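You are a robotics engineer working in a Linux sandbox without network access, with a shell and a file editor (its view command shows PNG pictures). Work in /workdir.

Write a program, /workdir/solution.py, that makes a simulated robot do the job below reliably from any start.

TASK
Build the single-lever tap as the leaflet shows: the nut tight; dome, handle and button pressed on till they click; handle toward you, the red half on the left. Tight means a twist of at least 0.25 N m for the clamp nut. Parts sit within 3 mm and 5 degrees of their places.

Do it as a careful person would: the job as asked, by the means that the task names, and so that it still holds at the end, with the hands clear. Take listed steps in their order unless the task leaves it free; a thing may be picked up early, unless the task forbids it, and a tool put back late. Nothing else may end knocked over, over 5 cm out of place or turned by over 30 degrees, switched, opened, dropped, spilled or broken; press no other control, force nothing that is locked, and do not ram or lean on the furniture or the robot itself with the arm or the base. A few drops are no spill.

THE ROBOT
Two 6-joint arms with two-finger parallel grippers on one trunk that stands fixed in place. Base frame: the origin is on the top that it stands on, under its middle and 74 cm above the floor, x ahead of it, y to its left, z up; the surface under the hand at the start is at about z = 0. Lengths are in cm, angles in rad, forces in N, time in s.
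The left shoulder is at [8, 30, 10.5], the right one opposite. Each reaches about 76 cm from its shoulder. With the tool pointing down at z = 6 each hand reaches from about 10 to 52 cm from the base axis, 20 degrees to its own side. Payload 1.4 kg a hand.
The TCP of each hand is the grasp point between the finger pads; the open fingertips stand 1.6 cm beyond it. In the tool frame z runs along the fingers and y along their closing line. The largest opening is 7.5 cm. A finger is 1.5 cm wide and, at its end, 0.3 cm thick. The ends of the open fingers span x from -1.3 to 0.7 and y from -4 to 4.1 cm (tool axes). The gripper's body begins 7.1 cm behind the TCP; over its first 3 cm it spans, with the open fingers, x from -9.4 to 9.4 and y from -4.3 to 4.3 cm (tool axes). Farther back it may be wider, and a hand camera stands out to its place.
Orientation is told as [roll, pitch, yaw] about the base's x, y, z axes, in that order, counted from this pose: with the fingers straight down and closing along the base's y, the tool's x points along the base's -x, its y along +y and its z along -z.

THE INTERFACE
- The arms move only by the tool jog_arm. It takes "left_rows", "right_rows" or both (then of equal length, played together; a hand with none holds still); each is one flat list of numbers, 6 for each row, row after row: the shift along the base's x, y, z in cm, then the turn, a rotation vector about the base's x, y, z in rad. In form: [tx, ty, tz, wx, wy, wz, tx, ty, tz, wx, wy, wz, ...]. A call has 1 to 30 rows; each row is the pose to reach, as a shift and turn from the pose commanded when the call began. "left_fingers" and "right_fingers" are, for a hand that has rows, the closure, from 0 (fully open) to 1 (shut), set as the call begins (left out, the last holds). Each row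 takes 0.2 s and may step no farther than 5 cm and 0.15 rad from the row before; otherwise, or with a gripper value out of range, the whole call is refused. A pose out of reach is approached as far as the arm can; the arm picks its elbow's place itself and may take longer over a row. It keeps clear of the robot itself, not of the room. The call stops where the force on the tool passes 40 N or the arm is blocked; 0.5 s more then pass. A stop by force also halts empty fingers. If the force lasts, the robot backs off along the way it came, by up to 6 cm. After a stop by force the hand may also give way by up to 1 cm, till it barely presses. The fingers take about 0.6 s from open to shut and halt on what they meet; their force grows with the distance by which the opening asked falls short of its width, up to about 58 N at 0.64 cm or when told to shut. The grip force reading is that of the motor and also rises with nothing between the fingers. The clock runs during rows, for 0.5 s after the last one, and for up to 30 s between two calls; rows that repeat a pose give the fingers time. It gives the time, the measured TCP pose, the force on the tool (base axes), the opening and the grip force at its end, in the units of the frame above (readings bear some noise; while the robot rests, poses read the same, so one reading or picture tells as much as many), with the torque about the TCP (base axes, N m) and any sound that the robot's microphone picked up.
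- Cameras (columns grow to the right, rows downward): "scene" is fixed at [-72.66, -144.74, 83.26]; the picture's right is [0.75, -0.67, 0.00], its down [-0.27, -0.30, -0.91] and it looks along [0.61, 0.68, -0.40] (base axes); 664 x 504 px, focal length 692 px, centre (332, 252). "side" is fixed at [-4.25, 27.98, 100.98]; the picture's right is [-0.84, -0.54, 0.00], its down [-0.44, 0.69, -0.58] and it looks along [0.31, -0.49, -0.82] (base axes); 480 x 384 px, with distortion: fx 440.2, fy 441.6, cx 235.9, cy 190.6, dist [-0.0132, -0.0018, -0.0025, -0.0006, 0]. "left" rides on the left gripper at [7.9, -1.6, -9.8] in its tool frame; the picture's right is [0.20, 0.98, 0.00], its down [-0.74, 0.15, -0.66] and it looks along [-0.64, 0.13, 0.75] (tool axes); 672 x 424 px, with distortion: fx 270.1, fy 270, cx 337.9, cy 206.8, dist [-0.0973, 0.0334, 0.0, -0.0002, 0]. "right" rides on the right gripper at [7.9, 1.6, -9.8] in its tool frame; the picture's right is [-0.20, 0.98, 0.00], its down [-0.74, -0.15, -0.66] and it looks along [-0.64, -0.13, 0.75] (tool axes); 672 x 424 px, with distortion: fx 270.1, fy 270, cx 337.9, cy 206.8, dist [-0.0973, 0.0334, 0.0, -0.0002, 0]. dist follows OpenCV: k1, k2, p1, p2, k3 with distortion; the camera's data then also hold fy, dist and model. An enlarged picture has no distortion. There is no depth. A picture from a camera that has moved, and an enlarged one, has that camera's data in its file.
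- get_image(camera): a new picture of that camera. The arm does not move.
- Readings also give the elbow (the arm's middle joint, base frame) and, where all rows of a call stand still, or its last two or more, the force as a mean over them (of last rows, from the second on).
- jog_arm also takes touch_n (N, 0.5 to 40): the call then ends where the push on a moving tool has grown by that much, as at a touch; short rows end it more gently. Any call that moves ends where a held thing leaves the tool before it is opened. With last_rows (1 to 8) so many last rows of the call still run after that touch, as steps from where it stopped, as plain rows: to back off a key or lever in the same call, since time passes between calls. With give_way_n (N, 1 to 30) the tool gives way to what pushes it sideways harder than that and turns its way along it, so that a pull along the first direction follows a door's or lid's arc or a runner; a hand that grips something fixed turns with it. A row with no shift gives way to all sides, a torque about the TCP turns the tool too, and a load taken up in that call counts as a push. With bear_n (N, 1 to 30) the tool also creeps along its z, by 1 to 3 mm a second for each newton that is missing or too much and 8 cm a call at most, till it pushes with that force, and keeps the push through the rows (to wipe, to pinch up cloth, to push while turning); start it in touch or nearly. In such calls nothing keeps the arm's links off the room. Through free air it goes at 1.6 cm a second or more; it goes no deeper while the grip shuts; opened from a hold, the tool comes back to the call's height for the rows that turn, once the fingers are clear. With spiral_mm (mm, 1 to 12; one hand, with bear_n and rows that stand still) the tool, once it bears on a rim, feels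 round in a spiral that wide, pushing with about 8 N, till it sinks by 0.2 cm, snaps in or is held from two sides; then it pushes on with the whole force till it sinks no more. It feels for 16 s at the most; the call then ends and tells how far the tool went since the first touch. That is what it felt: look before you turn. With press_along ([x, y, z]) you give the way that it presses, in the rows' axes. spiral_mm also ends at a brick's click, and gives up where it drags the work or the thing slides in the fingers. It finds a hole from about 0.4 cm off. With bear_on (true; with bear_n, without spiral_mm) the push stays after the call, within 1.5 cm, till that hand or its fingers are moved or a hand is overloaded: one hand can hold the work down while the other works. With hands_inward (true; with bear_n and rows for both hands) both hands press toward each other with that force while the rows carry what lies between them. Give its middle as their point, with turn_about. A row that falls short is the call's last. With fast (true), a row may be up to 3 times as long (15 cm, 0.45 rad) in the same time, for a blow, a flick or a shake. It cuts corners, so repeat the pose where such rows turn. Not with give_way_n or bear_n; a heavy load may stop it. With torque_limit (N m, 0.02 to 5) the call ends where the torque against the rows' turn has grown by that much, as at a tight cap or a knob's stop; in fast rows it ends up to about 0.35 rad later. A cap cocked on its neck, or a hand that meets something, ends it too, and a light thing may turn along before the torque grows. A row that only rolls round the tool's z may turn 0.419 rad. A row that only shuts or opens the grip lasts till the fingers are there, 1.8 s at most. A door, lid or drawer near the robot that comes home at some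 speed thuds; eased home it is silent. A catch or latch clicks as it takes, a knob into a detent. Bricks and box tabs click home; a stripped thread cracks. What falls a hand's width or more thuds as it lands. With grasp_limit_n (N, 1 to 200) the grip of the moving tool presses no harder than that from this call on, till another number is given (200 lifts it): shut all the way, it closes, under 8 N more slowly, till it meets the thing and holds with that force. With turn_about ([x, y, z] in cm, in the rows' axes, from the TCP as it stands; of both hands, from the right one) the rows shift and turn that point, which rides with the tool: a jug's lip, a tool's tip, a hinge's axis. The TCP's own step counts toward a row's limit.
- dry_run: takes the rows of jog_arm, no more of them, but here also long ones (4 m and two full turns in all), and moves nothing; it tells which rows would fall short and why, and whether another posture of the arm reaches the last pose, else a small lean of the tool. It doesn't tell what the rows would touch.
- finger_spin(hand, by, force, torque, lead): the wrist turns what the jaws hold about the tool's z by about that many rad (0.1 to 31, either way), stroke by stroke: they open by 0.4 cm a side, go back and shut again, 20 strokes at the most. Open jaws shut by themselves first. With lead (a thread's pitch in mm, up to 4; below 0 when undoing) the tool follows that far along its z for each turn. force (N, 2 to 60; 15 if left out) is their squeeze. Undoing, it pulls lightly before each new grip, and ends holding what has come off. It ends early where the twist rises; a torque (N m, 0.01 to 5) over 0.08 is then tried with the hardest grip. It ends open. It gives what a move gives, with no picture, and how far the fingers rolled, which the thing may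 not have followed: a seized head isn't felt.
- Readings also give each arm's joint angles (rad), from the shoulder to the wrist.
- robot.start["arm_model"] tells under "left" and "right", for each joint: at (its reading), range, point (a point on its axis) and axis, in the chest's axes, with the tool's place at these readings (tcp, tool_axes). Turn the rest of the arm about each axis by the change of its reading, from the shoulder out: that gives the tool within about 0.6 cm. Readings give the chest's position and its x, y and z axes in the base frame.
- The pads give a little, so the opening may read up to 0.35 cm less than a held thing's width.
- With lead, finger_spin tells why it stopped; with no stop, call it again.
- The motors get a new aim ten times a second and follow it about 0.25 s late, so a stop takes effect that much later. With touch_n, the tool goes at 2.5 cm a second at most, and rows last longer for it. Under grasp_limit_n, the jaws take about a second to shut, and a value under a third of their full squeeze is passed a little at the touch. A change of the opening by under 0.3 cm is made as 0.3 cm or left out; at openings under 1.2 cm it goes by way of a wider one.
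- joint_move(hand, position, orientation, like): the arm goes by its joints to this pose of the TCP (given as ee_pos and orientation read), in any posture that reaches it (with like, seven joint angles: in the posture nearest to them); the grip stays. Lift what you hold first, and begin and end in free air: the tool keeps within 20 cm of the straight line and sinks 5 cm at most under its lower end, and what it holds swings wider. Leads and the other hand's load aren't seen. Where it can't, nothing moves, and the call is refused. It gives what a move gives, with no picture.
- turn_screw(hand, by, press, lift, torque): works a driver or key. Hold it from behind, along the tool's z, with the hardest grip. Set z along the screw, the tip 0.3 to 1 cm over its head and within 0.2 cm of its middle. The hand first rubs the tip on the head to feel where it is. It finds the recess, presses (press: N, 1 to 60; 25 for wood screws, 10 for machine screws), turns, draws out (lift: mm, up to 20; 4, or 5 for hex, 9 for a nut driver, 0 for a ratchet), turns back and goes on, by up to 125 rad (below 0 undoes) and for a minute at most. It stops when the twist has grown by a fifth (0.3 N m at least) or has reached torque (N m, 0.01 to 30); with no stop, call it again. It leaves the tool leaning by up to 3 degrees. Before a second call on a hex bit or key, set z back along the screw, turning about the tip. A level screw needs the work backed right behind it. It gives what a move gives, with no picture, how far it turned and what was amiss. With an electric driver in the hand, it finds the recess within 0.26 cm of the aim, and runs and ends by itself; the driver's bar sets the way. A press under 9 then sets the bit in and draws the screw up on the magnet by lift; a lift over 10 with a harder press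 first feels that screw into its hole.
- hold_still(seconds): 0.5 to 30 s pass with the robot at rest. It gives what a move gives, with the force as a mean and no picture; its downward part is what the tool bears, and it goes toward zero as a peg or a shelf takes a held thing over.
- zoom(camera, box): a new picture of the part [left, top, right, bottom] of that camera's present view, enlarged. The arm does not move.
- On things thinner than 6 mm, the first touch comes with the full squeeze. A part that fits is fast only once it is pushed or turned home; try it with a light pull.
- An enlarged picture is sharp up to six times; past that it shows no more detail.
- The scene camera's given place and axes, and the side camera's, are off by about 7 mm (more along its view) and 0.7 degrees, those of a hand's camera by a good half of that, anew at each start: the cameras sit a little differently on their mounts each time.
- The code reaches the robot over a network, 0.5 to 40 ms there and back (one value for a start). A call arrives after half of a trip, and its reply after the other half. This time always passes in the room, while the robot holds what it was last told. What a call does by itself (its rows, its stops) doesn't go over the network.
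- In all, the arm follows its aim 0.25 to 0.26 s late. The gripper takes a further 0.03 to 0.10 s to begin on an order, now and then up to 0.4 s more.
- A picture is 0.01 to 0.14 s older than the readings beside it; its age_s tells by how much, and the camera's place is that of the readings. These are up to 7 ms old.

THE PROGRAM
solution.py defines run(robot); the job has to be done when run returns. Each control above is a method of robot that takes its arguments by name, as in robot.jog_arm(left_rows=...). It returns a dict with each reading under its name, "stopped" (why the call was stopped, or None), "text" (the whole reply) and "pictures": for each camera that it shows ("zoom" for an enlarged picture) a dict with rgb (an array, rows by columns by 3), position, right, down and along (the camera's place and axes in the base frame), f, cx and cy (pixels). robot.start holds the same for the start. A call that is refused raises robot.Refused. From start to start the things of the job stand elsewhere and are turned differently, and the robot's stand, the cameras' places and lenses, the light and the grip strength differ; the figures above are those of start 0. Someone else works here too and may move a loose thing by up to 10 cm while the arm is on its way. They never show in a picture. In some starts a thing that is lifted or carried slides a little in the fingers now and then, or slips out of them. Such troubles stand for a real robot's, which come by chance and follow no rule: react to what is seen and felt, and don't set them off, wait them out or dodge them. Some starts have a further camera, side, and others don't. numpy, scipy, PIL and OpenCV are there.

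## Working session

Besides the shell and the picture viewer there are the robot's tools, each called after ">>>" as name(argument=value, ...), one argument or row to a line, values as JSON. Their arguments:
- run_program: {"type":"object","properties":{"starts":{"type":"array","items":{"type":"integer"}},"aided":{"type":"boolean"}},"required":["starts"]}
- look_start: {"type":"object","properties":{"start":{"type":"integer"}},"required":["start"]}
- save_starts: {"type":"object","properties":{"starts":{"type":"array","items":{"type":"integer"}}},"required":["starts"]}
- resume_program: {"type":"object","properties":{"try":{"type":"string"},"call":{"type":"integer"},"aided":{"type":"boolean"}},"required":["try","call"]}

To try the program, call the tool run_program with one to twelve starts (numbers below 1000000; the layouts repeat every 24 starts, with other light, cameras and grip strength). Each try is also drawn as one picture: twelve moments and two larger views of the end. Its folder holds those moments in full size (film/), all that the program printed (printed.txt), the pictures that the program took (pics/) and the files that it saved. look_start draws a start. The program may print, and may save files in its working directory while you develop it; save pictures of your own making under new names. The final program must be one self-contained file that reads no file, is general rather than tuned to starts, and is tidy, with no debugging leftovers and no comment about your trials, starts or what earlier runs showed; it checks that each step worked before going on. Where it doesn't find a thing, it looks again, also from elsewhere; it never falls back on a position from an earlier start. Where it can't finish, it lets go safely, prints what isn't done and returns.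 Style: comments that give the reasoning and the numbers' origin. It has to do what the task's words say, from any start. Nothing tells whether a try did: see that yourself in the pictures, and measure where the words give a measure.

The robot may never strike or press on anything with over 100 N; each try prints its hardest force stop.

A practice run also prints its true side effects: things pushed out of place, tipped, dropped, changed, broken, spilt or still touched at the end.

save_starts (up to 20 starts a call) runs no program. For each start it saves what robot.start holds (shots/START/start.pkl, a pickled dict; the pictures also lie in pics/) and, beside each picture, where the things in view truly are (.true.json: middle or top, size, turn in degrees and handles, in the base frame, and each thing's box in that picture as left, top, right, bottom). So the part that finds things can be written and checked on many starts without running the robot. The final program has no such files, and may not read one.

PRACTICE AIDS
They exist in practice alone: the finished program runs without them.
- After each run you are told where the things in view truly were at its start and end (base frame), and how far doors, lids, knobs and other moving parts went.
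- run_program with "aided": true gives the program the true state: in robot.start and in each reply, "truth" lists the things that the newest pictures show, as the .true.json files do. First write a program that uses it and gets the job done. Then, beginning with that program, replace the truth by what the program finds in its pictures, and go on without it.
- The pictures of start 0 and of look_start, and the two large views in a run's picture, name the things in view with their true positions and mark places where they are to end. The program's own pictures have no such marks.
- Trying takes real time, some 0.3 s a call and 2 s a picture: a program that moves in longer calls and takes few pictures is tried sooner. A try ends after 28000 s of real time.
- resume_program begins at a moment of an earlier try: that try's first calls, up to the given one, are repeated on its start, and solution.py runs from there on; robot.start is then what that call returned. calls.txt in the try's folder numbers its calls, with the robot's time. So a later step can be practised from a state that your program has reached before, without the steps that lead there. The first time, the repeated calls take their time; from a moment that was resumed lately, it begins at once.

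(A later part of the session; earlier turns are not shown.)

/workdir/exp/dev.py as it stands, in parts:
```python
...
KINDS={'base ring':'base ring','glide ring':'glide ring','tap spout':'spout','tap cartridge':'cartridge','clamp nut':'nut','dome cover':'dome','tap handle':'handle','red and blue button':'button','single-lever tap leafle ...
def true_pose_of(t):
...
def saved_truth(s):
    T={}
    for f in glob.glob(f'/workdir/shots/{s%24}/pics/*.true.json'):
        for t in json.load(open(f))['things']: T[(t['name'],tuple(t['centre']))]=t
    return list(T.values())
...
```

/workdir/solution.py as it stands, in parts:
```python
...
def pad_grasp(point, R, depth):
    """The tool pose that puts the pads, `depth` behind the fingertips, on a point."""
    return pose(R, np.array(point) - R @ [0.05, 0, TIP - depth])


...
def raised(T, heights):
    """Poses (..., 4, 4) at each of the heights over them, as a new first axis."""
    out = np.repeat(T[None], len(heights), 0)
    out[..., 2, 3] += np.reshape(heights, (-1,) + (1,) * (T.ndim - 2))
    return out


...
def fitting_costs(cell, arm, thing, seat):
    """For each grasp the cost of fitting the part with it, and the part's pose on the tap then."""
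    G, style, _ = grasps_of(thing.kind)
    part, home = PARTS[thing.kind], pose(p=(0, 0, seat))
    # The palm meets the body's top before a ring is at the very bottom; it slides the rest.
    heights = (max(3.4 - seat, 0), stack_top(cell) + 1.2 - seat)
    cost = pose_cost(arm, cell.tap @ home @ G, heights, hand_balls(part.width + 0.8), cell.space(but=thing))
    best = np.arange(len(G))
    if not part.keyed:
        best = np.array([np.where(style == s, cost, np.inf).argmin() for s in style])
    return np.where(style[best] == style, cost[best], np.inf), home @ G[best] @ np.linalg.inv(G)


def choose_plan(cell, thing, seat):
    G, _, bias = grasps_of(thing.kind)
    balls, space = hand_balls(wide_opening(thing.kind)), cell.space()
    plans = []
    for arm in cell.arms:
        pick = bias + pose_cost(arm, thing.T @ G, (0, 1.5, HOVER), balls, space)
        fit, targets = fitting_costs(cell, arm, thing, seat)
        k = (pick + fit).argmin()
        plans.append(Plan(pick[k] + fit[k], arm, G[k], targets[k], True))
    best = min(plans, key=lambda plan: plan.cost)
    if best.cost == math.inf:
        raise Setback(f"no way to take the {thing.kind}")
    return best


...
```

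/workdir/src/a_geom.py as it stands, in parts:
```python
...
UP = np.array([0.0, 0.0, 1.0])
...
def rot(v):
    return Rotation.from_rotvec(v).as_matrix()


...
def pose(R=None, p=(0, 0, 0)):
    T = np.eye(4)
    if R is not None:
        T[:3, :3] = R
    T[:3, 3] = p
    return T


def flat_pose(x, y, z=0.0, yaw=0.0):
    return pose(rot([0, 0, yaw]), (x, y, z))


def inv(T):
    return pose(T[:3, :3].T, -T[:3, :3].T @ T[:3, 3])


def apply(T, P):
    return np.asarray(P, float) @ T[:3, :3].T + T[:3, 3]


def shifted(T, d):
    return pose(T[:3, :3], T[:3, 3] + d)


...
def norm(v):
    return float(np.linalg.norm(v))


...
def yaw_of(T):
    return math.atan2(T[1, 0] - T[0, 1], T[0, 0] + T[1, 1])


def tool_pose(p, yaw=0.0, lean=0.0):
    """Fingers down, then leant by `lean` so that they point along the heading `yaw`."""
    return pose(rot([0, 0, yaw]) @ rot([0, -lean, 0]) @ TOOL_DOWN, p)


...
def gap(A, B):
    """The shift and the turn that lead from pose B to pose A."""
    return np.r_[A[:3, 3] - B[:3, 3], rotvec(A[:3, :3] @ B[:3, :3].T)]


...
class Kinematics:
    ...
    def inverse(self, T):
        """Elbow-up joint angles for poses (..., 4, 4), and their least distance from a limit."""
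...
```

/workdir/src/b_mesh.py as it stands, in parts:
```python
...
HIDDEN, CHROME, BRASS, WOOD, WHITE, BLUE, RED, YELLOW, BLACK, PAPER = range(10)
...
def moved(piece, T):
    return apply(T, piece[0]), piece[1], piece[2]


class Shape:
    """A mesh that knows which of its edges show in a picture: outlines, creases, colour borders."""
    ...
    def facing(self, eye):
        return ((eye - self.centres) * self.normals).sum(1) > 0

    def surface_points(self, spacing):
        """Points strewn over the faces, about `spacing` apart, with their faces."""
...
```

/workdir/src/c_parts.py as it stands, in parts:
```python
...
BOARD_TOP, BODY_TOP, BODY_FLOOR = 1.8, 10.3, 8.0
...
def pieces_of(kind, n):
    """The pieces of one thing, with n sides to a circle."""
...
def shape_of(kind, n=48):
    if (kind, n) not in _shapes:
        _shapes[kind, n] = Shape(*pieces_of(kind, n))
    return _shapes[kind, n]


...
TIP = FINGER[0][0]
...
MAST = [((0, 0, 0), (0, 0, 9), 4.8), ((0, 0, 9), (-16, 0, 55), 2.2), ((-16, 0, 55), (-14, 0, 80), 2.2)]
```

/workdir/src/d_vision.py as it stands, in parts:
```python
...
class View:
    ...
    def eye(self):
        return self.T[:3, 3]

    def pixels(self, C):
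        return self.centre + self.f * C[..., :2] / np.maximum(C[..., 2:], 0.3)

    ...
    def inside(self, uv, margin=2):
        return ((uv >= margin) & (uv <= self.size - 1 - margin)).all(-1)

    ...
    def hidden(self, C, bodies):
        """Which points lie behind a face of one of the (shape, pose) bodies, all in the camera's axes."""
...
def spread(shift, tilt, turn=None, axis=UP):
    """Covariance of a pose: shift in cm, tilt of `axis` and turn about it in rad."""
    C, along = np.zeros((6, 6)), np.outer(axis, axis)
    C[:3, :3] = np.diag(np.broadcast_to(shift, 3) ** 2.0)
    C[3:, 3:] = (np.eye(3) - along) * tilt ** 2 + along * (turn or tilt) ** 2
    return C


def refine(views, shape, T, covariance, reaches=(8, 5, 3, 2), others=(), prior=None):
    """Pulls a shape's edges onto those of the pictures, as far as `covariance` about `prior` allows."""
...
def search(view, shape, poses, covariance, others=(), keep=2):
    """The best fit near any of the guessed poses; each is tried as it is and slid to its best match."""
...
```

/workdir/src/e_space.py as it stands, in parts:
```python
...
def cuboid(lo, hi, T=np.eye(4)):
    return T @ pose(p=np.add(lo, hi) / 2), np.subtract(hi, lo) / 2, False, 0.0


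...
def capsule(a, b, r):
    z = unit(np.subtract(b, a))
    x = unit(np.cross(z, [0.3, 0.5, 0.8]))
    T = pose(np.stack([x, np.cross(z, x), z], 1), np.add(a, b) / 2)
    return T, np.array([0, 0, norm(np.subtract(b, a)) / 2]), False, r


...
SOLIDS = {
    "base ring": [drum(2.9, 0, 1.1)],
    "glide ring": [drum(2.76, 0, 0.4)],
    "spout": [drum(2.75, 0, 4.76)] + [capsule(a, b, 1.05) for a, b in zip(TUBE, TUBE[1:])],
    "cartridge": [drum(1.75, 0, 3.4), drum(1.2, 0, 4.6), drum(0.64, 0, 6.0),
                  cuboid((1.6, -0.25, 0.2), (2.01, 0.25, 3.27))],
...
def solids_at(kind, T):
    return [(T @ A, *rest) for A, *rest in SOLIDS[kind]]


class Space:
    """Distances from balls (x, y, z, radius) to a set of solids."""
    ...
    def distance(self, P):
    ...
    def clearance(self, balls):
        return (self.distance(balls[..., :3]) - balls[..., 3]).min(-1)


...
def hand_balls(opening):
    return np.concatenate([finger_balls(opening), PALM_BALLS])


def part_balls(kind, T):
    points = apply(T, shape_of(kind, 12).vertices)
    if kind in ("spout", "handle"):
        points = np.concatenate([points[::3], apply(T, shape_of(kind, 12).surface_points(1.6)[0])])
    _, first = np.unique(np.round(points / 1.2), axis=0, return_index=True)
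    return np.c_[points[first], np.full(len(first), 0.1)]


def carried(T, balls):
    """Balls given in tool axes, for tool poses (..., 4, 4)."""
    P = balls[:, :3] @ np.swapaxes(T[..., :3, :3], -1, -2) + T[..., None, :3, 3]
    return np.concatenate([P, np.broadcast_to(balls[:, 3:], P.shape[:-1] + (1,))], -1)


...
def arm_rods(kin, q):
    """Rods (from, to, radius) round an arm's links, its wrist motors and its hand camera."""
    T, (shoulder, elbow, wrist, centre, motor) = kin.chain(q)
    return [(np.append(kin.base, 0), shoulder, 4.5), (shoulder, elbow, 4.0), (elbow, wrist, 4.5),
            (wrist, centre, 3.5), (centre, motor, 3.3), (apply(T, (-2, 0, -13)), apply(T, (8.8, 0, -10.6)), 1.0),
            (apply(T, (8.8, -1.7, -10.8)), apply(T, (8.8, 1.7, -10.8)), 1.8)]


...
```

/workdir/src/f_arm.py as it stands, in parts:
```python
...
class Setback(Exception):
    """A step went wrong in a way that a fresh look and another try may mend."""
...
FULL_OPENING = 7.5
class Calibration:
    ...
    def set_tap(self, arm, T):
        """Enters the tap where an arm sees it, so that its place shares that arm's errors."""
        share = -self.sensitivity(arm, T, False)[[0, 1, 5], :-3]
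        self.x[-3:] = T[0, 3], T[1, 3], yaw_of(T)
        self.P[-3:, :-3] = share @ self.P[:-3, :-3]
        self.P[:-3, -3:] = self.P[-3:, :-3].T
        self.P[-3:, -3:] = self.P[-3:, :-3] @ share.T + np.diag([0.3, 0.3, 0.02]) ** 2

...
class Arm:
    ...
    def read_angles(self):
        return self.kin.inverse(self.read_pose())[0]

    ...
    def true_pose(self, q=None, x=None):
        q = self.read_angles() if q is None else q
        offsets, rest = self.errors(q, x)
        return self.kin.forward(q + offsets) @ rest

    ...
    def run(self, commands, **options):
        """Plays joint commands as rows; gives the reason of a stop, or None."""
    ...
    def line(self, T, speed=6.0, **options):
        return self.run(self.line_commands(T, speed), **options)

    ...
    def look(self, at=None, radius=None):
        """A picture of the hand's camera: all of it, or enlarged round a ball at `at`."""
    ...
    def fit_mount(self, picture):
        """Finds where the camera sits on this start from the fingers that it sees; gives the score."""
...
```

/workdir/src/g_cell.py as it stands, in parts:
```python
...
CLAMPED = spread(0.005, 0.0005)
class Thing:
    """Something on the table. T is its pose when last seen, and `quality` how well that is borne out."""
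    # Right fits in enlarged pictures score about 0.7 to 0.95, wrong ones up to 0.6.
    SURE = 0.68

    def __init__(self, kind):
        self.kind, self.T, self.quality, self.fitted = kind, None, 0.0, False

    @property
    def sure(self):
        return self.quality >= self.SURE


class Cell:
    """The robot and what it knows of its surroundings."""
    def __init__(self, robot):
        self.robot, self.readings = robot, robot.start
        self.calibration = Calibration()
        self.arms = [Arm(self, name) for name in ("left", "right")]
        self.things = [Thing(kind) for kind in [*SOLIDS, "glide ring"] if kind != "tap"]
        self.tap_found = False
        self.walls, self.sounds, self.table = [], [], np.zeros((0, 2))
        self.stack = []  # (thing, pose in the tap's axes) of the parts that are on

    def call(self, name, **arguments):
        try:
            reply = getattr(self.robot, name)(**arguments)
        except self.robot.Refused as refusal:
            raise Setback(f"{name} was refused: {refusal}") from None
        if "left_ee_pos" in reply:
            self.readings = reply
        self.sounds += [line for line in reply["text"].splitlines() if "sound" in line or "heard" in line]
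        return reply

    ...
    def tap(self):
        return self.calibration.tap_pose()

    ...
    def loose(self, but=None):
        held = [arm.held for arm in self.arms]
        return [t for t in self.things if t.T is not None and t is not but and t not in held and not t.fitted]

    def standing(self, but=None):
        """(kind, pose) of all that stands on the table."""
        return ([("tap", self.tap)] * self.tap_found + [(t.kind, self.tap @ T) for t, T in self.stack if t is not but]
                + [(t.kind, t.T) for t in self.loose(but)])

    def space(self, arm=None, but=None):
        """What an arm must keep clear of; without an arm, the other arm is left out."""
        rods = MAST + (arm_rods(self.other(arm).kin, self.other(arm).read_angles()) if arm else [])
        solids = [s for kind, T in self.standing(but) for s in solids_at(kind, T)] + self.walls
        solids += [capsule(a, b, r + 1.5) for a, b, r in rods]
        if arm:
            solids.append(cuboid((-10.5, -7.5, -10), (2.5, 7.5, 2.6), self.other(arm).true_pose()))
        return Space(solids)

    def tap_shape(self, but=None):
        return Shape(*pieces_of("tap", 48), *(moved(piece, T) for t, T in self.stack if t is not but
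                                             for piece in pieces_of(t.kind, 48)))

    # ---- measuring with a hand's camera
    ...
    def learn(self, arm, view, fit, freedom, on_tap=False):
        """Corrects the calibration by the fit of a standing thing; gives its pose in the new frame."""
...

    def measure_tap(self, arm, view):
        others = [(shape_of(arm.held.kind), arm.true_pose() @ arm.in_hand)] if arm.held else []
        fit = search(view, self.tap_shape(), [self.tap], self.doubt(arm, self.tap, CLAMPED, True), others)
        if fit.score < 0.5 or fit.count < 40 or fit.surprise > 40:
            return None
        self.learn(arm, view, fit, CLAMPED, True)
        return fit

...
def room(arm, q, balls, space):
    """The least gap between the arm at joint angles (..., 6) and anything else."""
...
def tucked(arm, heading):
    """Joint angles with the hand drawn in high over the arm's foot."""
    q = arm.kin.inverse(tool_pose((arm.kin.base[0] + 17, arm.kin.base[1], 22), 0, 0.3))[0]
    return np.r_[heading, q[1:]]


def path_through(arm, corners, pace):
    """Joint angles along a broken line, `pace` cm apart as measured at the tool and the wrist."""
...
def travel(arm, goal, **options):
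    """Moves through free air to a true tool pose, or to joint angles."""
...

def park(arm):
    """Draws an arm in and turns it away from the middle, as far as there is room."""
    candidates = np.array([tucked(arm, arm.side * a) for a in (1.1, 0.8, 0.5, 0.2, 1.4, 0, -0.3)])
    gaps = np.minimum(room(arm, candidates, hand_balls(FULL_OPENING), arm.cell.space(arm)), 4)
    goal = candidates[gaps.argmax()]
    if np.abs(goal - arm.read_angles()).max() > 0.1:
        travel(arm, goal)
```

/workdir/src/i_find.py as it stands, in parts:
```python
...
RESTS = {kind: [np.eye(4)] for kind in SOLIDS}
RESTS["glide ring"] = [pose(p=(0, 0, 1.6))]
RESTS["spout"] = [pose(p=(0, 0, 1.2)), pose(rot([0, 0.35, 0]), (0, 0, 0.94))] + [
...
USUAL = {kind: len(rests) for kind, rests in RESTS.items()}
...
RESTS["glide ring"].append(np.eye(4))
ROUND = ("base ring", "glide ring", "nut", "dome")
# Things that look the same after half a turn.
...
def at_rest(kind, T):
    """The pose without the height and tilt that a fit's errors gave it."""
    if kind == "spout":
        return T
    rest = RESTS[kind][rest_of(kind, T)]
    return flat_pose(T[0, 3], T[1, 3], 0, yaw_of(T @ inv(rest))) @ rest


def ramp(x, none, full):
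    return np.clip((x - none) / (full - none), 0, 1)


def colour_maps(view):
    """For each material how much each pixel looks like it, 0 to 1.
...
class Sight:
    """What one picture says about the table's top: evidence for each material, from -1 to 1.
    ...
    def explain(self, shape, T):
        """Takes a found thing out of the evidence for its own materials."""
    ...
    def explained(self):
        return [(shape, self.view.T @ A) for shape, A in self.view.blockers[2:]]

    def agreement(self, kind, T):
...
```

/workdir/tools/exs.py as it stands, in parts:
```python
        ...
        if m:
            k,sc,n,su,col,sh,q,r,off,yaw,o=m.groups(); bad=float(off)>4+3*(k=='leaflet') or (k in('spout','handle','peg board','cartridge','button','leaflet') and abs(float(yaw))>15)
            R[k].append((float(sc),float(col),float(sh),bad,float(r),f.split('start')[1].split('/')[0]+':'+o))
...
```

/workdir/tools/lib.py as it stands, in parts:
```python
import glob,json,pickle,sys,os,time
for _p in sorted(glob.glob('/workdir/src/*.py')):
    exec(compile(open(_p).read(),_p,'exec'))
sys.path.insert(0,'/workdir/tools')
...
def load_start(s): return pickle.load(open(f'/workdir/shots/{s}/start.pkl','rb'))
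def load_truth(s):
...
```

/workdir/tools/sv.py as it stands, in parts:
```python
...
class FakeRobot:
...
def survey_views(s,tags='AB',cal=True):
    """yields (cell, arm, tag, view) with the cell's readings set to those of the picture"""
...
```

```bash
cd /workdir; cat > src/j_survey.py <<'EOF'
# ------------------------------------------------------------- looking around
# Large things first: once they are explained, their pieces can't pass for small ones.
STAGES = [("tap",), ("leaflet",), ("peg board", "ribbed board"), ("spout",), ("glide ring",),
          ("base ring", "nut", "dome", "handle", "cartridge", "button")]


def freedom_of(kind, shift=1.5):
    """How far a thing may be from its guessed rest; the spout may lie on other things."""
    if kind == "spout":
        return spread((shift, shift, 0.6), 0.08, 0.12)
    return spread((shift, shift, 0.03), 0.004, 0.15)


def rated(sight, kind, fit):
    """Gives a fit its quality: mainly from its edges, less for wrong colours or for showing only in part."""
    # Wood before wood and chrome that mirrors the table leave some edges faint even in a right fit.
    edges = fit.score / {"ribbed board": 0.85, "dome": 0.92, "spout": 0.92}.get(kind, 1) * min(fit.count / 40, 1)
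    fit.kind, fit.colour = kind, sight.agreement(kind, fit.T)
    colours = ramp(fit.colour, 0.35, 0.5) * (0.8 + 0.2 * ramp(fit.colour, 0.5, 0.8))
    shown = min(fit.share / (0.3 if kind == "leaflet" else 0.75), 1)
    fit.quality = edges * shown * colours - 0.004 * fit.surprise
    if norm(fit.T[:3, 3] - sight.view.eye) > 65 and kind != "leaflet":
        # From so far a tube or a rib is a few pixels, and a nearer look may overrule this one.
        fit.quality = min(fit.quality, Thing.SURE - 0.03)
    return fit


def variants(kind, T):
    """Poses near T from which a fit would not get to each other by itself."""
    if kind == "tap":
        return [T @ flat_pose(0, 0, 0, a) for a in np.arange(12) * math.pi / 12]
    if kind == "spout":
        return [T @ pose(rot([0, pitch, yaw])) for pitch in (0, -0.1, 0.1) for yaw in (0, -0.1, 0.1)]
    return [T]


def offers(cell, arm, sight, kind, rests):
    """The two best fits of a kind in a whole picture, or three where two are to be found."""
    fits = [rated(sight, kind, refine([sight.view], shape_of(kind, 24), T, cell.doubt(arm, T, freedom_of(kind)),
                                      (10, 7, 5, 3, 2)))
            for rest in range(rests) for T in sight.candidates(kind, rest, 3)]
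    fits = [fit for fit in fits if fit.quality * ramp(fit.colour, 0.1, 0.7) > (0.3 if kind == "tap" else 0.42)]
    return sorted(fits, key=lambda fit: -fit.quality * fit.colour)[:2 + (kind == "glide ring")]


def colour_match(view, maps, shape, T):
    """The sum of the evidence (-1 to 1) at the shown points of a shape's painted faces, and their number."""
    P, face = shape.surface_points(shape.radius / 22)
    A = inv(view.T) @ T
    C, material = apply(A, P), shape.material[face]
    shown = shape.facing(inv(A)[:3, 3])[face] & np.isin(material, (BRASS, WOOD, BLUE, RED, YELLOW))
    shown &= view.inside(view.pixels(C))
    shown[shown] = ~view.hidden(C[shown], [(shape, A), *view.blockers])
    u, v = np.round(view.pixels(C[shown])).astype(int).T
    # The cartridge's rib is small and all that tells its turn, so it counts threefold.
    return sum((2 * maps[m][v, u] - 1)[material[shown] == m].sum() * (3 if m == YELLOW else 1)
               for m in set(material[shown])), len(u)


def examine(cell, arm, kind, T, others, shift=1.5):
    """Fits a thing in an enlarged picture. Colours tell how the cartridge and the button are turned."""
    shape = shape_of(kind)
    view = arm.look(apply(T, shape.middle), shape.radius + 1.5)
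    view.blockers += [(other, inv(view.T) @ B) for other, B in others]
    fit = search(view, shape, variants(kind, T), cell.doubt(arm, T, freedom_of(kind, shift)), keep=3)
    if kind in ("cartridge", "button"):
        maps, turns = colour_maps(view), [flat_pose(0, 0, 0, a) for a in np.arange(36) * math.pi / 18]
        match = np.array([total - count for total, count in
                          (colour_match(view, maps, shape_of(kind, 24), fit.T @ turn) for turn in turns)])
        likely = [turns[k] for k in np.argsort(-match)[:9] if match[k] >= match.max() - 12]
        fit = max((refine([view], shape, fit.T @ turn, cell.doubt(arm, T @ turn, freedom_of(kind, shift)),
                          (10, 7, 5, 3, 2), prior=T @ turn) for turn in likely), key=lambda f: f.score)
    fit.view = view
    return fit


def blur(cell, arm, T):
    """By how many cm the arm's errors may misplace a thing at T beside the tap: twice their deviation."""
    return 2 * math.sqrt(cell.doubt(arm, T, 0, cell.tap_found).diagonal()[:3].max())


def check_known(cell, arm, sight):
    """Explains the things that are where they were; one whose place is bare counts as lost."""
    view = sight.view
    if cell.tap_found:
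        shape, others = cell.tap_shapes()
        fit = search(view, shape, [cell.tap], cell.doubt(arm, cell.tap, CLAMPED, True), others)
        total, count = colour_match(view, colour_maps(view), shape, fit.T)
        if fit.score > 0.6 and fit.count > 80 and fit.surprise < 30 and total > 0.3 * count > 25:
            cell.learn(arm, view, fit, CLAMPED, True)
        for body in [(shape, cell.tap), *others]:
            sight.explain(*body)
    for thing in sorted(cell.loose(), key=lambda t: -shape_of(t.kind, 24).radius):
        shape = shape_of(thing.kind, 24)
        middle = apply(inv(view.T) @ thing.T, shape.middle)
        if not thing.sure or not view.inside(view.pixels(middle), -view.f * shape.radius / max(middle[2], 5)):
            continue
        doubt = cell.doubt(arm, thing.T, freedom_of(thing.kind, max(thing.blur, 0.6)))
        fit = rated(sight, thing.kind, search(view, shape, [thing.T], doubt, keep=1))
        now = blur(cell, arm, thing.T)
        if fit.quality > 0.5:
            sight.explain(shape, fit.T)
            if fit.quality > Thing.SURE and now < thing.blur + 0.2 and norm(middle) < 25 + 4 * shape.radius:
                thing.T, thing.blur = at_rest(thing.kind, fit.T), now
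        elif norm(middle) < 45 and now < 2 and sight.agreement(thing.kind, thing.T) < 0.3:
            thing.quality = 0.0
        else:
            sight.explain(shape, thing.T)


def scan(cell, arm, thorough=False):
    """Takes a picture where the arm stands, and places all that it shows of the missing things."""
    sight = Sight(arm.look())
    check_known(cell, arm, sight)
    for stage in STAGES:
        missing = [thing for thing in cell.things if not thing.sure and thing.kind in stage]
        rests = {t.kind: len(RESTS[t.kind]) if thorough or t.T is not None and not t.quality else USUAL[t.kind]
                 for t in missing}
        if stage == ("tap",) and not cell.tap_found:
            rests = {"tap": 1}
        before, others = sight.view.T, sight.explained()
        fits = [rated(sight, kind, examine(cell, arm, kind, at_rest(kind, offer.T), others))
                for kind in rests for offer in offers(cell, arm, sight, kind, rests[kind])]
        for fit in sorted(fits, key=lambda fit: -fit.quality):
            T = sight.view.T @ inv(before) @ fit.T
            same = [t for t in cell.loose() if t.kind == fit.kind and norm(gap(t.T, T)[:3]) < 3.5]
            thing = min((t for t in same or missing if t in missing and t.kind == fit.kind),
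                        key=lambda t: t.quality, default=None)
            sure = fit.quality >= Thing.SURE
            if thing is None:
                wanted = fit.kind == "tap" and sure and not cell.tap_found
            else:
                wanted = sure or fit.quality > 0.5 and all(norm(T[:3, 3] - p) > 4 for p in thing.refuted)
            if not wanted or sight.agreement(fit.kind, T) < 0.8 * fit.colour:
                continue
            if sure and sight.view.T is before and stage in STAGES[:3]:
                T = cell.learn(arm, fit.view, fit, freedom_of(fit.kind))
                sight.view.T = fit.view.T
            if thing is None:
                cell.calibration.set_tap(arm, T)
                cell.tap_found = True
            else:
                missing.remove(thing)
                if fit.quality > thing.quality:
                    thing.T, thing.quality, thing.blur = at_rest(fit.kind, T), fit.quality, blur(cell, arm, T)
            sight.explain(shape_of(fit.kind, 24), T)
    return sight.view


def face_leaflet(cell):
    """The leaflet faces whoever works here and has the wall behind it: that gives the tap's front.
    The tap is clamped square to the bench, so its board gives the wall's direction."""
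    leaflet = next(thing for thing in cell.things if thing.kind == "leaflet")
    if cell.tap_found and leaflet.quality and not cell.begun:
        if cell.tap[:3, 0] @ leaflet.T[:3, 0] < 0:
            cell.calibration.x[-1] += math.pi
        # The leaflet's stand is 19.3 cm deep; cable ducts stand out from the wall some 3 cm farther.
        rear = apply(inv(cell.tap) @ leaflet.T, [(-19.3, -21, 0), (-19.3, 21, 0)])[:, 0].min()
        cell.walls = [cuboid((rear - 100, -200, -10), (rear + 3, 200, 200), cell.tap)]


def stance(arm, heading, out, height, lean):
    q = arm.kin.inverse(tool_pose((arm.kin.base[0] + out, arm.kin.base[1], height), 0, lean))[0]
    return np.r_[heading, q[1:]]


def outlooks(cell, arm, centre):
    """Postures to look from. Till the wall is known the arm stays drawn in and turns only inward."""
    headings = -arm.side * np.arange(-2.1 if cell.walls else 0, 2.5, 0.3)
    qs = [stance(arm, h, *s) for h in headings for s in ((17, 21.5, 0.3), (16, 17.5, 0.0))]
    if cell.walls:
        bearing = math.atan2(*(centre[:2] - arm.kin.base)[::-1])
        for turn, back in itertools.product((-1.2, -0.6, 0, 0.6, 1.2), (0, 10, 20)):
            place = flat_pose(*centre[:2], 20, bearing + turn) @ pose(p=(-back, 0, 0))
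            q, margin = arm.kin.inverse(tool_pose(place[:3, 3], bearing + turn, 0.1))
            qs += [q] * int(margin > 0.05)
    qs = np.array(qs)
    return qs[room(arm, qs, hand_balls(0), cell.space(arm)) > 2.5]


def shown_by(arm, q, spots):
    """How well the camera shows each spot from a posture, 0 to 1; the shut fingers hide a wedge."""
    C = apply(inv(arm.true_pose(q) @ arm.mount), spots)
    x, y = (C[:, :2] / np.maximum(C[:, 2:], 1)).T
    shown = (np.abs(x) < 1.1) & (np.abs(y) < 0.66) & (np.abs(x) > 0.08 + 0.6 * (y + 0.05)) | (
        (np.abs(x) < 0.5) & (y > -0.66) & (y < -0.25))
    return shown * ramp(np.linalg.norm(C, axis=1), 85, 30)


def survey(cell, wanted, tries):
    """Looks from wherever most of the unseen table shows, till the wanted things are found."""
    spots = np.stack(np.meshgrid(np.arange(-18, 90, 4.0), np.arange(-90, 91, 4.0), [1.0]), -1).reshape(-1, 3)
    unseen, used = np.ones(len(spots)), []
    for count in range(tries):
        face_leaflet(cell)
        # What lies partly under something else never scores well, so the bar sinks as the search goes on.
        missing = [thing for thing in wanted if thing.quality < max(0.64 - 0.02 * max(count - 2, 0), 0.5)]
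        if cell.tap_found and not missing:
            break
        gone = [thing.T[:3, 3] for thing in missing if thing.T is not None and thing.kind != "leaflet"]
        # The parts lie round the tap; a moved or dropped one lies near where it was.
        centre, reach = (gone[0], 12) if gone else (cell.tap[:3, 3], 28) if cell.tap_found else ((35, 0, 0), 50)
        worth = unseen / (1 + (np.linalg.norm(spots - centre, axis=1) / (reach + 3 * count)) ** 4)
        worth *= Space(cell.walls).distance(spots) > 0 if cell.walls else 1
        choices = [((worth * shown_by(arm, q, spots)).sum() / (1 + 0.2 * norm(q - arm.read_angles())), arm, q)
                   for arm in cell.arms if arm.held is None for q in outlooks(cell, arm, centre)
                   if not any(arm is a and norm(q - p) < 0.1 for a, p in used)]
        if not choices:
            break
        _, arm, q = max(choices, key=lambda choice: choice[0])
        used.append((arm, q))
        try:
            travel(arm, q, fingers=1.0)
        except Setback:
            continue
        view = scan(cell, arm, thorough=count >= 8)
        C = apply(inv(view.T), spots)
        C[:, 2] = np.maximum(C[:, 2], 1)
        unseen *= 1 - 0.8 * shown_by(arm, q, spots) * ~view.hidden(C, view.blockers)
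    face_leaflet(cell)


def wake_up(cell):
    """Draws both hands up and in without turning the arms, which is safe whatever stands about."""
    for arm in cell.arms:
        if arm.fit_mount(cell.robot.start["pictures"][arm.name]) < 0.6:
            arm.fit_mount(cell.call("get_image", camera=arm.name)["pictures"][arm.name])
        q = arm.kin.inverse(arm.aim)[0]
        up = arm.kin.inverse(shifted(arm.aim, (-1.5, 0, 4)))[0]
        arm.run(path_through(arm, [q, up, tucked(arm, q[0])], 3.2)[0], fingers=1.0)
    for arm in cell.arms:
        scan(cell, arm)
EOF
python - <<'EOF'
s=open('/workdir/src/g_cell.py').read()
s=s.replace('''    """Something on the table. T is its pose when last seen, and `quality` how well that is borne out."""
''','''    """Something on the table. T is its pose when last seen, `quality` how well that is borne out, and
    `blur` by how many cm it may be off. `refuted` lists where a close look didn't find it."""
''')
s=s.replace('''self.kind, self.T, self.quality, self.fitted = kind, None, 0.0, False
''','''self.kind, self.T, self.quality, self.blur, self.refuted = kind, None, 0.0, math.inf, []
''')
s=s.replace('''        self.tap_found = False
        self.walls, self.sounds, self.table = [], [], np.zeros((0, 2))
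''','''        self.tap_found = self.begun = False
        self.walls, self.clicks = [], 0
''')
s=s.replace('''        self.sounds += [line for line in reply["text"].splitlines() if "sound" in line or "heard" in line]
''','''        heard = [line for line in reply["text"].splitlines() if line.startswith("heard")]
        self.clicks += any("snap" in line or "click" in line for line in heard)
''')
s=s.replace('''        held = [arm.held for arm in self.arms]
        return [t for t in self.things if t.T is not None and t is not but and t not in held and not t.fitted]
''','''        taken = [but, *(arm.held for arm in self.arms), *self.stack]
        return [thing for thing in self.things if thing.T is not None and thing not in taken]
''')
s=s.replace("self.stack = []  # (thing, pose in the tap's axes) of the parts that are on","self.stack = {}  # the parts that are on the tap, with their poses in its axes")
s=s.replace('''        return ([("tap", self.tap)] * self.tap_found + [(t.kind, self.tap @ T) for t, T in self.stack if t is not but]
                + [(t.kind, t.T) for t in self.loose(but)])

    def space(self, arm=None, but=None):
        """What an arm must keep clear of; without an arm, the other arm is left out."""
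        rods = MAST + (arm_rods(self.other(arm).kin, self.other(arm).read_angles()) if arm else [])
        solids = [s for kind, T in self.standing(but) for s in solids_at(kind, T)] + self.walls
        solids += [capsule(a, b, r + 1.5) for a, b, r in rods]
        if arm:
            solids.append(cuboid((-10.5, -7.5, -10), (2.5, 7.5, 2.6), self.other(arm).true_pose()))
        return Space(solids)

    def tap_shape(self, but=None):
        return Shape(*pieces_of("tap", 48), *(moved(piece, T) for t, T in self.stack if t is not but
                                             for piece in pieces_of(t.kind, 48)))
''','''        fitted = [(thing.kind, self.tap @ T) for thing, T in self.stack.items() if thing is not but]
        return [("tap", self.tap)] * self.tap_found + fitted + [(thing.kind, thing.T) for thing in self.loose(but)]

    def space(self, arm=None, but=None, other_at=None):
        """What an arm must keep clear of, the other arm included: where it is, or at the angles `other_at`."""
        solids = [s for kind, T in self.standing(but) for s in solids_at(kind, T)] + self.walls
        rods = list(MAST)
        if arm:
            other = self.other(arm)
            q = other.read_angles() if other_at is None else other_at
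            rods += arm_rods(other.kin, q)
            solids.append(cuboid((-10.5, -7.5, -10), (2.5, 7.5, 2.6), other.true_pose(q)))
        return Space(solids + [capsule(a, b, r + 1.5) for a, b, r in rods])

    def tap_shapes(self, but=None):
        """The tap as far as it is built: one shape for all that is round its axis or fixed, and the
        (shape, pose) of tube, stem and lever, which may swivel and so tell nothing of its place."""
        parts = [(pieces_of(thing.kind, 48), T) for thing, T in self.stack.items() if thing is not but]
        return (Shape(*pieces_of("tap", 48), *(moved(pieces[0], T) for pieces, T in parts)),
                [(Shape(*pieces[1:]), self.tap @ T) for pieces, T in parts if pieces[1:]])
''')
s=s.replace('''    def measure_tap(self, arm, view):
        others = [(shape_of(arm.held.kind), arm.true_pose() @ arm.in_hand)] if arm.held else []
        fit = search(view, self.tap_shape(), [self.tap], self.doubt(arm, self.tap, CLAMPED, True), others)
''','''    def measure_tap(self, arm, view, but=None):
        shape, others = self.tap_shapes(but)
        others += [(shape_of(arm.held.kind), arm.true_pose() @ arm.in_hand)] if arm.held else []
        others += [(shape_of(but.kind), self.tap @ self.stack[but])] if but else []
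        fit = search(view, shape, [self.tap], self.doubt(arm, self.tap, CLAMPED, True), others)
''')
s=s[:s.index('def park(arm):')]+'''def parked(arm):
    """Joint angles with an arm drawn in and turned away from the middle, as far as there is room."""
    candidates = np.array([tucked(arm, arm.side * a) for a in (1.1, 0.8, 0.5, 0.2, 1.4, 0, -0.3, -0.6)])
    return candidates[np.minimum(room(arm, candidates, hand_balls(FULL_OPENING), arm.cell.space()), 4).argmax()]


def park(arm):
    goal = parked(arm)
    if np.abs(goal - arm.read_angles()).max() > 0.1:
        travel(arm, goal)
'''
open('/workdir/src/g_cell.py','w').write(s)
EOF
cat > src/h_plan.py <<'EOF'
# ------------------------------------------------------------ choosing grasps
class Part:
    """How a kind of part is held and how it goes on.

    width: across the grip. lows: heights over its underside for the fingertips' lowest corner.
    top: upper end of the gripped wall. entry: height of its underside over the table where the
    close fit begins. keyed: whether its turn matters. click: the push (N) at which it snaps home.
    """

    def __init__(self, width, lows, top, entry, keyed=False, click=0):
        self.width, self.lows, self.top, self.entry, self.keyed, self.click = width, lows, top, entry, keyed, click


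PARTS = {
    "base ring": Part(5.8, (0.15,), 1.04, BODY_TOP),
    "glide ring": Part(5.5, (-0.3, 0.02), 0.36, BODY_TOP),
    "spout": Part(5.5, (2.0,), 4.7, BODY_TOP, keyed=True),
    "cartridge": Part(3.48, (2.62,), 3.4, BODY_TOP, keyed=True),
    "nut": Part(4.74, (0.7,), 2.55, 11.4),
    "dome": Part(5.5, (1.0,), 2.9, 11.9, click=25),
    "handle": Part(4.5, (0.35,), 1.7, 14.0, keyed=True, click=20),
    "button": Part(2.0, (0.15,), 0.9, 15.2, keyed=True, click=8),
}


class Step:
    """A part's kind, the height of its underside when it is home, and the height to which it is led."""

    def __init__(self, kind, seat, halt):
        self.kind, self.seat, self.halt, self.part = kind, seat, halt, PARTS[kind]
        self.thing, self.secured = None, False


# The leaflet's order. The rings slide the last bit by themselves, where the palm would meet the
# body's top or the fingertips the part below. The nut stops at its thread, the last three at their catches.
STEPS = [("base ring", 1.8, 3.0), ("glide ring", 2.9, 3.25), ("spout", 3.35, 3.3), ("glide ring", 8.14, 8.5),
         ("cartridge", 8.0, 8.0), ("nut", 9.2, 9.65), ("dome", 8.62, 8.8), ("handle", 12.7, 12.85),
         ("button", 14.7, 14.8)]
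# With this lean the wrist's centre is right over the fingertips: a push then hardly bends the wrist.
BEST_LEAN = 0.24
LEANS = (-0.3, -0.15, 0.0, 0.12, BEST_LEAN, 0.36, 0.48, 0.6, 0.72, 0.82)
HOVER = 5.0
# What it costs to put a part down and take it anew, on the scale of pose_cost.
REGRASP = 1.5


def pad_grasp(point, R, depth):
    """The tool pose that puts the pads, `depth` behind the fingertips, on a point."""
    return pose(R, np.array(point) - R @ [0.05, 0, TIP - depth])


class Grasps:
    """The ways to hold a kind of part: tool poses in its axes, widths and costs.

    Those of one `style` differ only by a turn about the part's axis. Those of style -1 serve only
    to move the part about: to turn it upright, or to swivel the spout.
    """

    def __init__(self, kind):
        part, rows, around = PARTS[kind], [], np.arange(24) * math.pi / 12
        for style, (low, lean) in enumerate(itertools.product(part.lows, LEANS)):
            depth = min(0.7, (part.top - low) / 2)
            # A fingertip is 1.06 cm wide, so its lower corner hangs by half of that times the lean.
            height = low + depth * math.cos(lean) + 0.53 * abs(math.sin(lean))
            if height < part.top + 0.25:
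                cost = (2.5 + 0.4 * part.click) * (lean - BEST_LEAN) ** 2 + 1.5 * (low != part.lows[0])
                rows += [(pad_grasp((0, 0, height), tool_pose(UP, a, lean)[:3, :3], depth), part.width, style, cost)
                         for a in around]
        if len(SOLIDS[kind]) > 1:
            free = Space(SOLIDS[kind][1:]).clearance(carried(np.array([r[0] for r in rows]), hand_balls(part.width)))
            rows = [row for row, clear in zip(rows, free) if clear > 0.3]
        if kind == "spout":
            # Across the tube, which rises by 0.46 rad: near the centre of weight, or out where the lever leaves room.
            for x, about, heading, lean in itertools.product(
                    (5.6, 13.0), (0, -0.6, 0.6, -0.8, 0.8, -1.0, 1.0), (0, math.pi), (-0.3, 0, 0.3, 0.6)):
                R = rot([0, -0.46, 0]) @ rot([about, 0, 0]) @ tool_pose(UP, heading, lean)[:3, :3]
                rows.append((pad_grasp((x, 0, 2.36 + 0.497 * (x - 4)), R, 0.6), 2.1, -1, 0.3 + 3 * (x > 10)))
        self.G, self.width, self.style, self.cost = (np.array(column) for column in zip(*rows))


grasps_of = functools.lru_cache(None)(Grasps)


def wide_opening(width):
    return min(width + 1.8, FULL_OPENING)


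def raised(T, heights):
    """Poses (..., 4, 4) at each of the heights over them, as a new first axis."""
    out = np.repeat(T[None], len(heights), 0)
    out[..., 2, 3] += np.reshape(heights, (-1,) + (1,) * (T.ndim - 2))
    return out


def pose_cost(arm, T, heights, balls, space, least=0.18):
    """How hard it is for the tool to stand at the poses (..., 4, 4) and over them; inf if it can't."""
    q, margin = arm.kin.inverse(raised(T, heights))
    # Offsets and the wind-up for a push need about 0.06 rad of each joint's range.
    cost = np.where(margin > 0.06, 0.1 / np.maximum(margin, 0.06) + 0.12 * q[..., 5] ** 2, np.inf).max(0)
    ok = np.isfinite(cost)
    if ok.any():
        gaps = room(arm, q[:, ok], balls, space).min(0)
        cost[ok] += np.where(gaps > least, 0.25 / np.maximum(gaps, least), np.inf)
    return cost


def taking_costs(arm, kind, T, space, heights=(0, 1.5, HOVER), thin=1):
    """For part poses (..., 4, 4) and each grasp the cost of going there with open fingers."""
    grasps = grasps_of(kind)
    cost = np.empty(T.shape[:-2] + grasps.cost.shape)
    for width in set(grasps.width):
        these = grasps.width == width
        cost[..., these] = pose_cost(arm, T[..., None, :, :] @ grasps.G[these], heights,
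                                     hand_balls(wide_opening(width))[::thin], space)
    return cost


def stack_top(cell, but=None):
    return max([BODY_TOP] + [T[2, 3] + shape_of(thing.kind).vertices[:, 2].max()
                             for thing, T in cell.stack.items() if thing.kind != "spout" and thing is not but])


class Plan:
    """One transfer: the arm, the number of its grasp, and where the part goes.

    A final plan ends on the tap, and its target is in the tap's axes.
    """

    def __init__(self, arm, kind, number, target, final):
        self.arm, self.target, self.final = arm, target, final
        self.grasp, self.width = grasps_of(kind).G[number], grasps_of(kind).width[number]


def planning_space(cell, arm, but=None):
    return cell.space(arm, but, parked(cell.other(arm)))


def fitting_costs(cell, arm, thing, step):
    """For each grasp the cost of fitting the part with it, and the part's pose on the tap then."""
    grasps, home = grasps_of(thing.kind), pose(p=(0, 0, step.seat))
    G, style = grasps.G, grasps.style
    heights = (max(3.4 - step.seat, 0), stack_top(cell, thing) + 1.5 - step.seat)
    balls, space = hand_balls(step.part.width + 0.8), planning_space(cell, arm, thing)
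    # The nut needs room to be turned; 0.8 rad each way gives strokes of a quarter turn at least.
    turns = (0, -0.8, 0.8) if thing.kind == "nut" else (0,)
    cost = np.max([pose_cost(arm, cell.tap @ flat_pose(0, 0, step.seat, turn) @ G, heights, balls, space)
                   for turn in turns], 0)
    cost = np.where(style >= 0, cost + grasps.cost, np.inf)
    best = np.arange(len(G))
    if not step.part.keyed:
        best = np.array([np.flatnonzero(style == s)[cost[style == s].argmin()] for s in style])
    return cost[best], home @ G[best] @ np.linalg.inv(G)


def placements(cell, thing):
    """Poses in which a part could be put down: at free spots between the things, which are surely on the table."""
    bases = np.array([arm.kin.base for arm in cell.arms])
    hull = cv2.convexHull(np.float32([*bases, *(T[:2, 3] for _, T in cell.standing())]))
    spots = np.array([(x, y, 0.5) for x in range(0, 70, 2) for y in range(-70, 71, 2)
                      if cv2.pointPolygonTest(hull, (x, y), True) > -2])
    space, shape = cell.space(but=thing), shape_of(thing.kind, 24)
    reach = np.linalg.norm(spots[:, None, :2] - bases, axis=2)
    # Wide gaps are best, and about 36 cm from an arm's foot, or from both.
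    worth = np.minimum(space.distance(spots) - shape.radius, 6) - 0.2 * np.abs(reach - 36).min(1)
    worth -= 0.08 * np.maximum(reach.max(1) - 45, 0)
    turns = np.arange(12) * math.pi / 6 if PARTS[thing.kind].keyed else [0]
    poses = []
    for _ in range(8):
        spot = spots[worth.argmax()]
        worth[np.linalg.norm(spots - spot, axis=1) < 7] = -np.inf
        for turn, rest in itertools.product(turns, SET_DOWN[thing.kind]):
            T = flat_pose(*spot[:2], 0, turn) @ shifted(rest, -apply(rest, shape.middle) * (1, 1, 0))
            if space.clearance(part_balls(thing.kind, T)) > 1.5:
                poses.append(T)
    return np.array(poses).reshape(-1, 4, 4)


def onward_costs(cell, thing, direct):
    """For each arm and grasp the least cost of getting the part home over the table, and where it is put first."""
    poses, grasps = placements(cell, thing), grasps_of(thing.kind)
    if not len(poses):
        return np.full_like(direct, np.inf), poses
    # At a free spot every third ball of the hand tells enough.
    there = np.array([taking_costs(arm, thing.kind, poses, planning_space(cell, arm, thing), (0, HOVER), 3)
                      for arm in cell.arms])
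    holding = direct
    for _ in range(3):
        lying = (there + holding[:, None]).min((0, 2))
        via = there + lying[:, None] + REGRASP + grasps.cost / 3
        holding = np.minimum(direct, via.min(1))
    return via.min(1), poses[via.argmin(1)]


def choose_plan(cell, thing, step):
    taking = np.array([taking_costs(arm, thing.kind, thing.T, planning_space(cell, arm)) for arm in cell.arms])
    direct, targets = (np.array(column) for column in zip(*(fitting_costs(cell, arm, thing, step) for arm in cell.arms)))
    cost, final = taking + direct, True
    if cost.min() > taking.min() + direct.min() + REGRASP + 0.6:
        onward, places = onward_costs(cell, thing, direct)
        if (taking + onward).min() < cost.min():
            cost, targets, final = taking + onward, places, False
    if cost.min() == math.inf:
        raise Setback(f"no way to take the {thing.kind}")
    a, number = np.unravel_index(cost.argmin(), cost.shape)
    plan = Plan(cell.arms[a], thing.kind, number, targets[a, number], final)
    plan.cost = cost.min()
    return plan
EOF
python - <<'EOF'
s=open('/workdir/src/i_find.py').read()
s=s.replace('''ROUND = (''','''# The rests in which a part may be put down on the bare table.
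SET_DOWN = {kind: [np.eye(4)] for kind in PARTS}
SET_DOWN["spout"] = RESTS["spout"][1:2]
ROUND = (''')
open('/workdir/src/i_find.py','w').write(s)
EOF
cat > /tmp/t8.py <<'EOF'
import sys,re; sys.path.insert(0,'/workdir/tools')
from sv import *
def tap_of(s):
    if s>=12:
        l=[l for l in open(f'/workdir/runs/017_start{s}/out.txt') if 'RESULT' in l][0]
        return [float(x) for x in re.search(r'tap \[(.*?)\]',l).group(1).split()]
    return {0:(36.8,-25.6,3.14),9:(36.5,19.45,2.37)}.get(s)
def make(s):
    cell=Cell(FakeRobot(load_start(s))); T=saved_truth(s); cell.things=[]
    for t in T:
        th=Thing(KINDS[t['name']]); th.T=true_pose_of(t); th.quality=1; cell.things.append(th)
    tp=tap_of(s)
    if tp is None:
        best=None
        for c,arm,tag,v in survey_views(s,'A'):
            S=Sight(v)
            for A in S.candidates('tap',0,1):
                f=rated(S,'tap',search(v,shape_of('tap'),variants('tap',A),c.doubt(arm,A,freedom_of('tap'))))
                if f.quality>.7: best=(best or [])+[(f.T[0,3],f.T[1,3],yaw_of(f.T))]
        tp=(*np.mean(best,0)[:2],best[0][2])
    cell.calibration.x[-3:]=tp; cell.tap_found=True; face_leaflet(cell)
    return cell
if __name__=='__main__':
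    import pickle; taps={}
    for s in range(24):
        taps[s]=make(s).calibration.x[-3:].round(2).tolist()
    print(taps); json.dump(taps,open('/workdir/tools/taps.json','w'))
EOF
python /tmp/t8.py; python - <<'EOF'
import json,glob
for s in (0,4,5,8,10,12,13,14,15,16,22,23,1,2):
    for f in glob.glob(f'/workdir/shots/{s}/pics/*.true.json'):
        L=[t for t in json.load(open(f))['things'] if 'spout' in t['name']]
        if L: print(s,{k:v for k,v in L[0].items() if k not in('box','name')}); break
EOF
```

```text
{0: [36.8, -25.6, 3.14], 1: [36.71, 14.46, -3.13], 2: [35.46, 19.68, 2.31], 3: [36.55, 19.69, 2.33], 4: [36.71, 20.08, 2.36], 5: [36.35, -5.26, 3.11], 6: [36.82, 25.2, 3.18], 7: [36.86, -20.1, -2.29], 8: [35.3, 20.8, 2.4], 9: [36.5, 19.45, 2.37], 10: [36.69, -4.56, 3.11], 11: [36.92, -14.47, 3.12], 12: [35.19, 19.53, 2.36], 13: [35.83, -5.51, 3.14], 14: [32.52, -11.1, 3.11], 15: [35.3, -15.26, 3.13], 16: [37.63, -5.39, 3.18], 17: [37.44, 19.6, 2.37], 18: [43.72, -7.37, 1.57], 19: [37.36, 14.38, 3.13], 20: [35.2, 20.13, 2.38], 21: [38.13, 14.44, 3.14], 22: [33.94, 22.37, 2.34], 23: [37.88, -5.59, 3.16]}
0 {'centre': [48.3, 15.0, 2.0], 'size': [5.3, 20.5, 9.0], 'yaw': 94.0, 'tilt': 90, 'foot_top_z': [-1.7, 5.6]}
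4 {'centre': [40.4, 33.7, 2.3], 'size': [5.3, 20.5, 9.0], 'yaw': 143.0, 'tilt': 90, 'foot_top_z': [-0.9, 5.5]}
5 {'centre': [55.9, 37.5, 2.0], 'size': [5.3, 20.5, 9.0], 'yaw': 167.0, 'tilt': 90, 'foot_top_z': [-1.7, 5.6]}
8 {'centre': [65.6, 30.3, 2.6], 'size': [5.3, 20.5, 9.0], 'yaw': -61.0, 'tilt': 90, 'foot_top_z': [-0.3, 5.5]}
10 {'centre': [48.9, 29.4, 3.2], 'size': [5.3, 20.5, 9.0], 'yaw': -121.0, 'tilt': 15, 'foot_top_z': [-3.8, 10.1]}
12 {'centre': [33.5, 27.9, 2.2], 'size': [5.3, 20.5, 9.0], 'yaw': 151.0, 'tilt': 101, 'foot_top_z': [-2.0, 6.3]}
13 {'centre': [48.9, 32.2, 3.2], 'size': [5.3, 20.5, 9.0], 'yaw': -137.0, 'tilt': 15, 'foot_top_z': [-3.8, 10.1]}
14 {'centre': [40.6, 25.7, 2.6], 'size': [5.3, 20.5, 9.0], 'yaw': -132.0, 'tilt': 90, 'foot_top_z': [-0.3, 5.4]}
15 {'centre': [46.7, 30.6, 2.5], 'size': [5.3, 20.5, 9.0], 'yaw': 93.0, 'tilt': 90, 'foot_top_z': [-0.4, 5.4]}
16 {'centre': [42.4, 39.0, 2.8], 'size': [5.3, 20.5, 9.0], 'yaw': -88.0, 'tilt': 22, 'foot_top_z': [-5.2, 10.9]}
22 {'centre': [65.1, 39.2, 3.2], 'size': [5.3, 20.5, 9.0], 'yaw': -145.0, 'tilt': 15, 'foot_top_z': [-3.8, 10.1]}
23 {'centre': [43.3, 27.3, 3.3], 'size': [5.3, 20.5, 9.0], 'yaw': 6.0, 'tilt': 26, 'foot_top_z': [-4.3, 11.0]}
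1 {'centre': [48.9, 24.3, 2.6], 'size': [5.3, 20.5, 9.0], 'yaw': 6.0, 'tilt': 20, 'foot_top_z': [-5.1, 10.3]}
2 {'centre': [64.7, 36.3, 5.8], 'size': [5.3, 20.5, 9.0], 'yaw': 145.0, 'tilt': 1, 'foot_top_z': [1.1, 10.6]}
```

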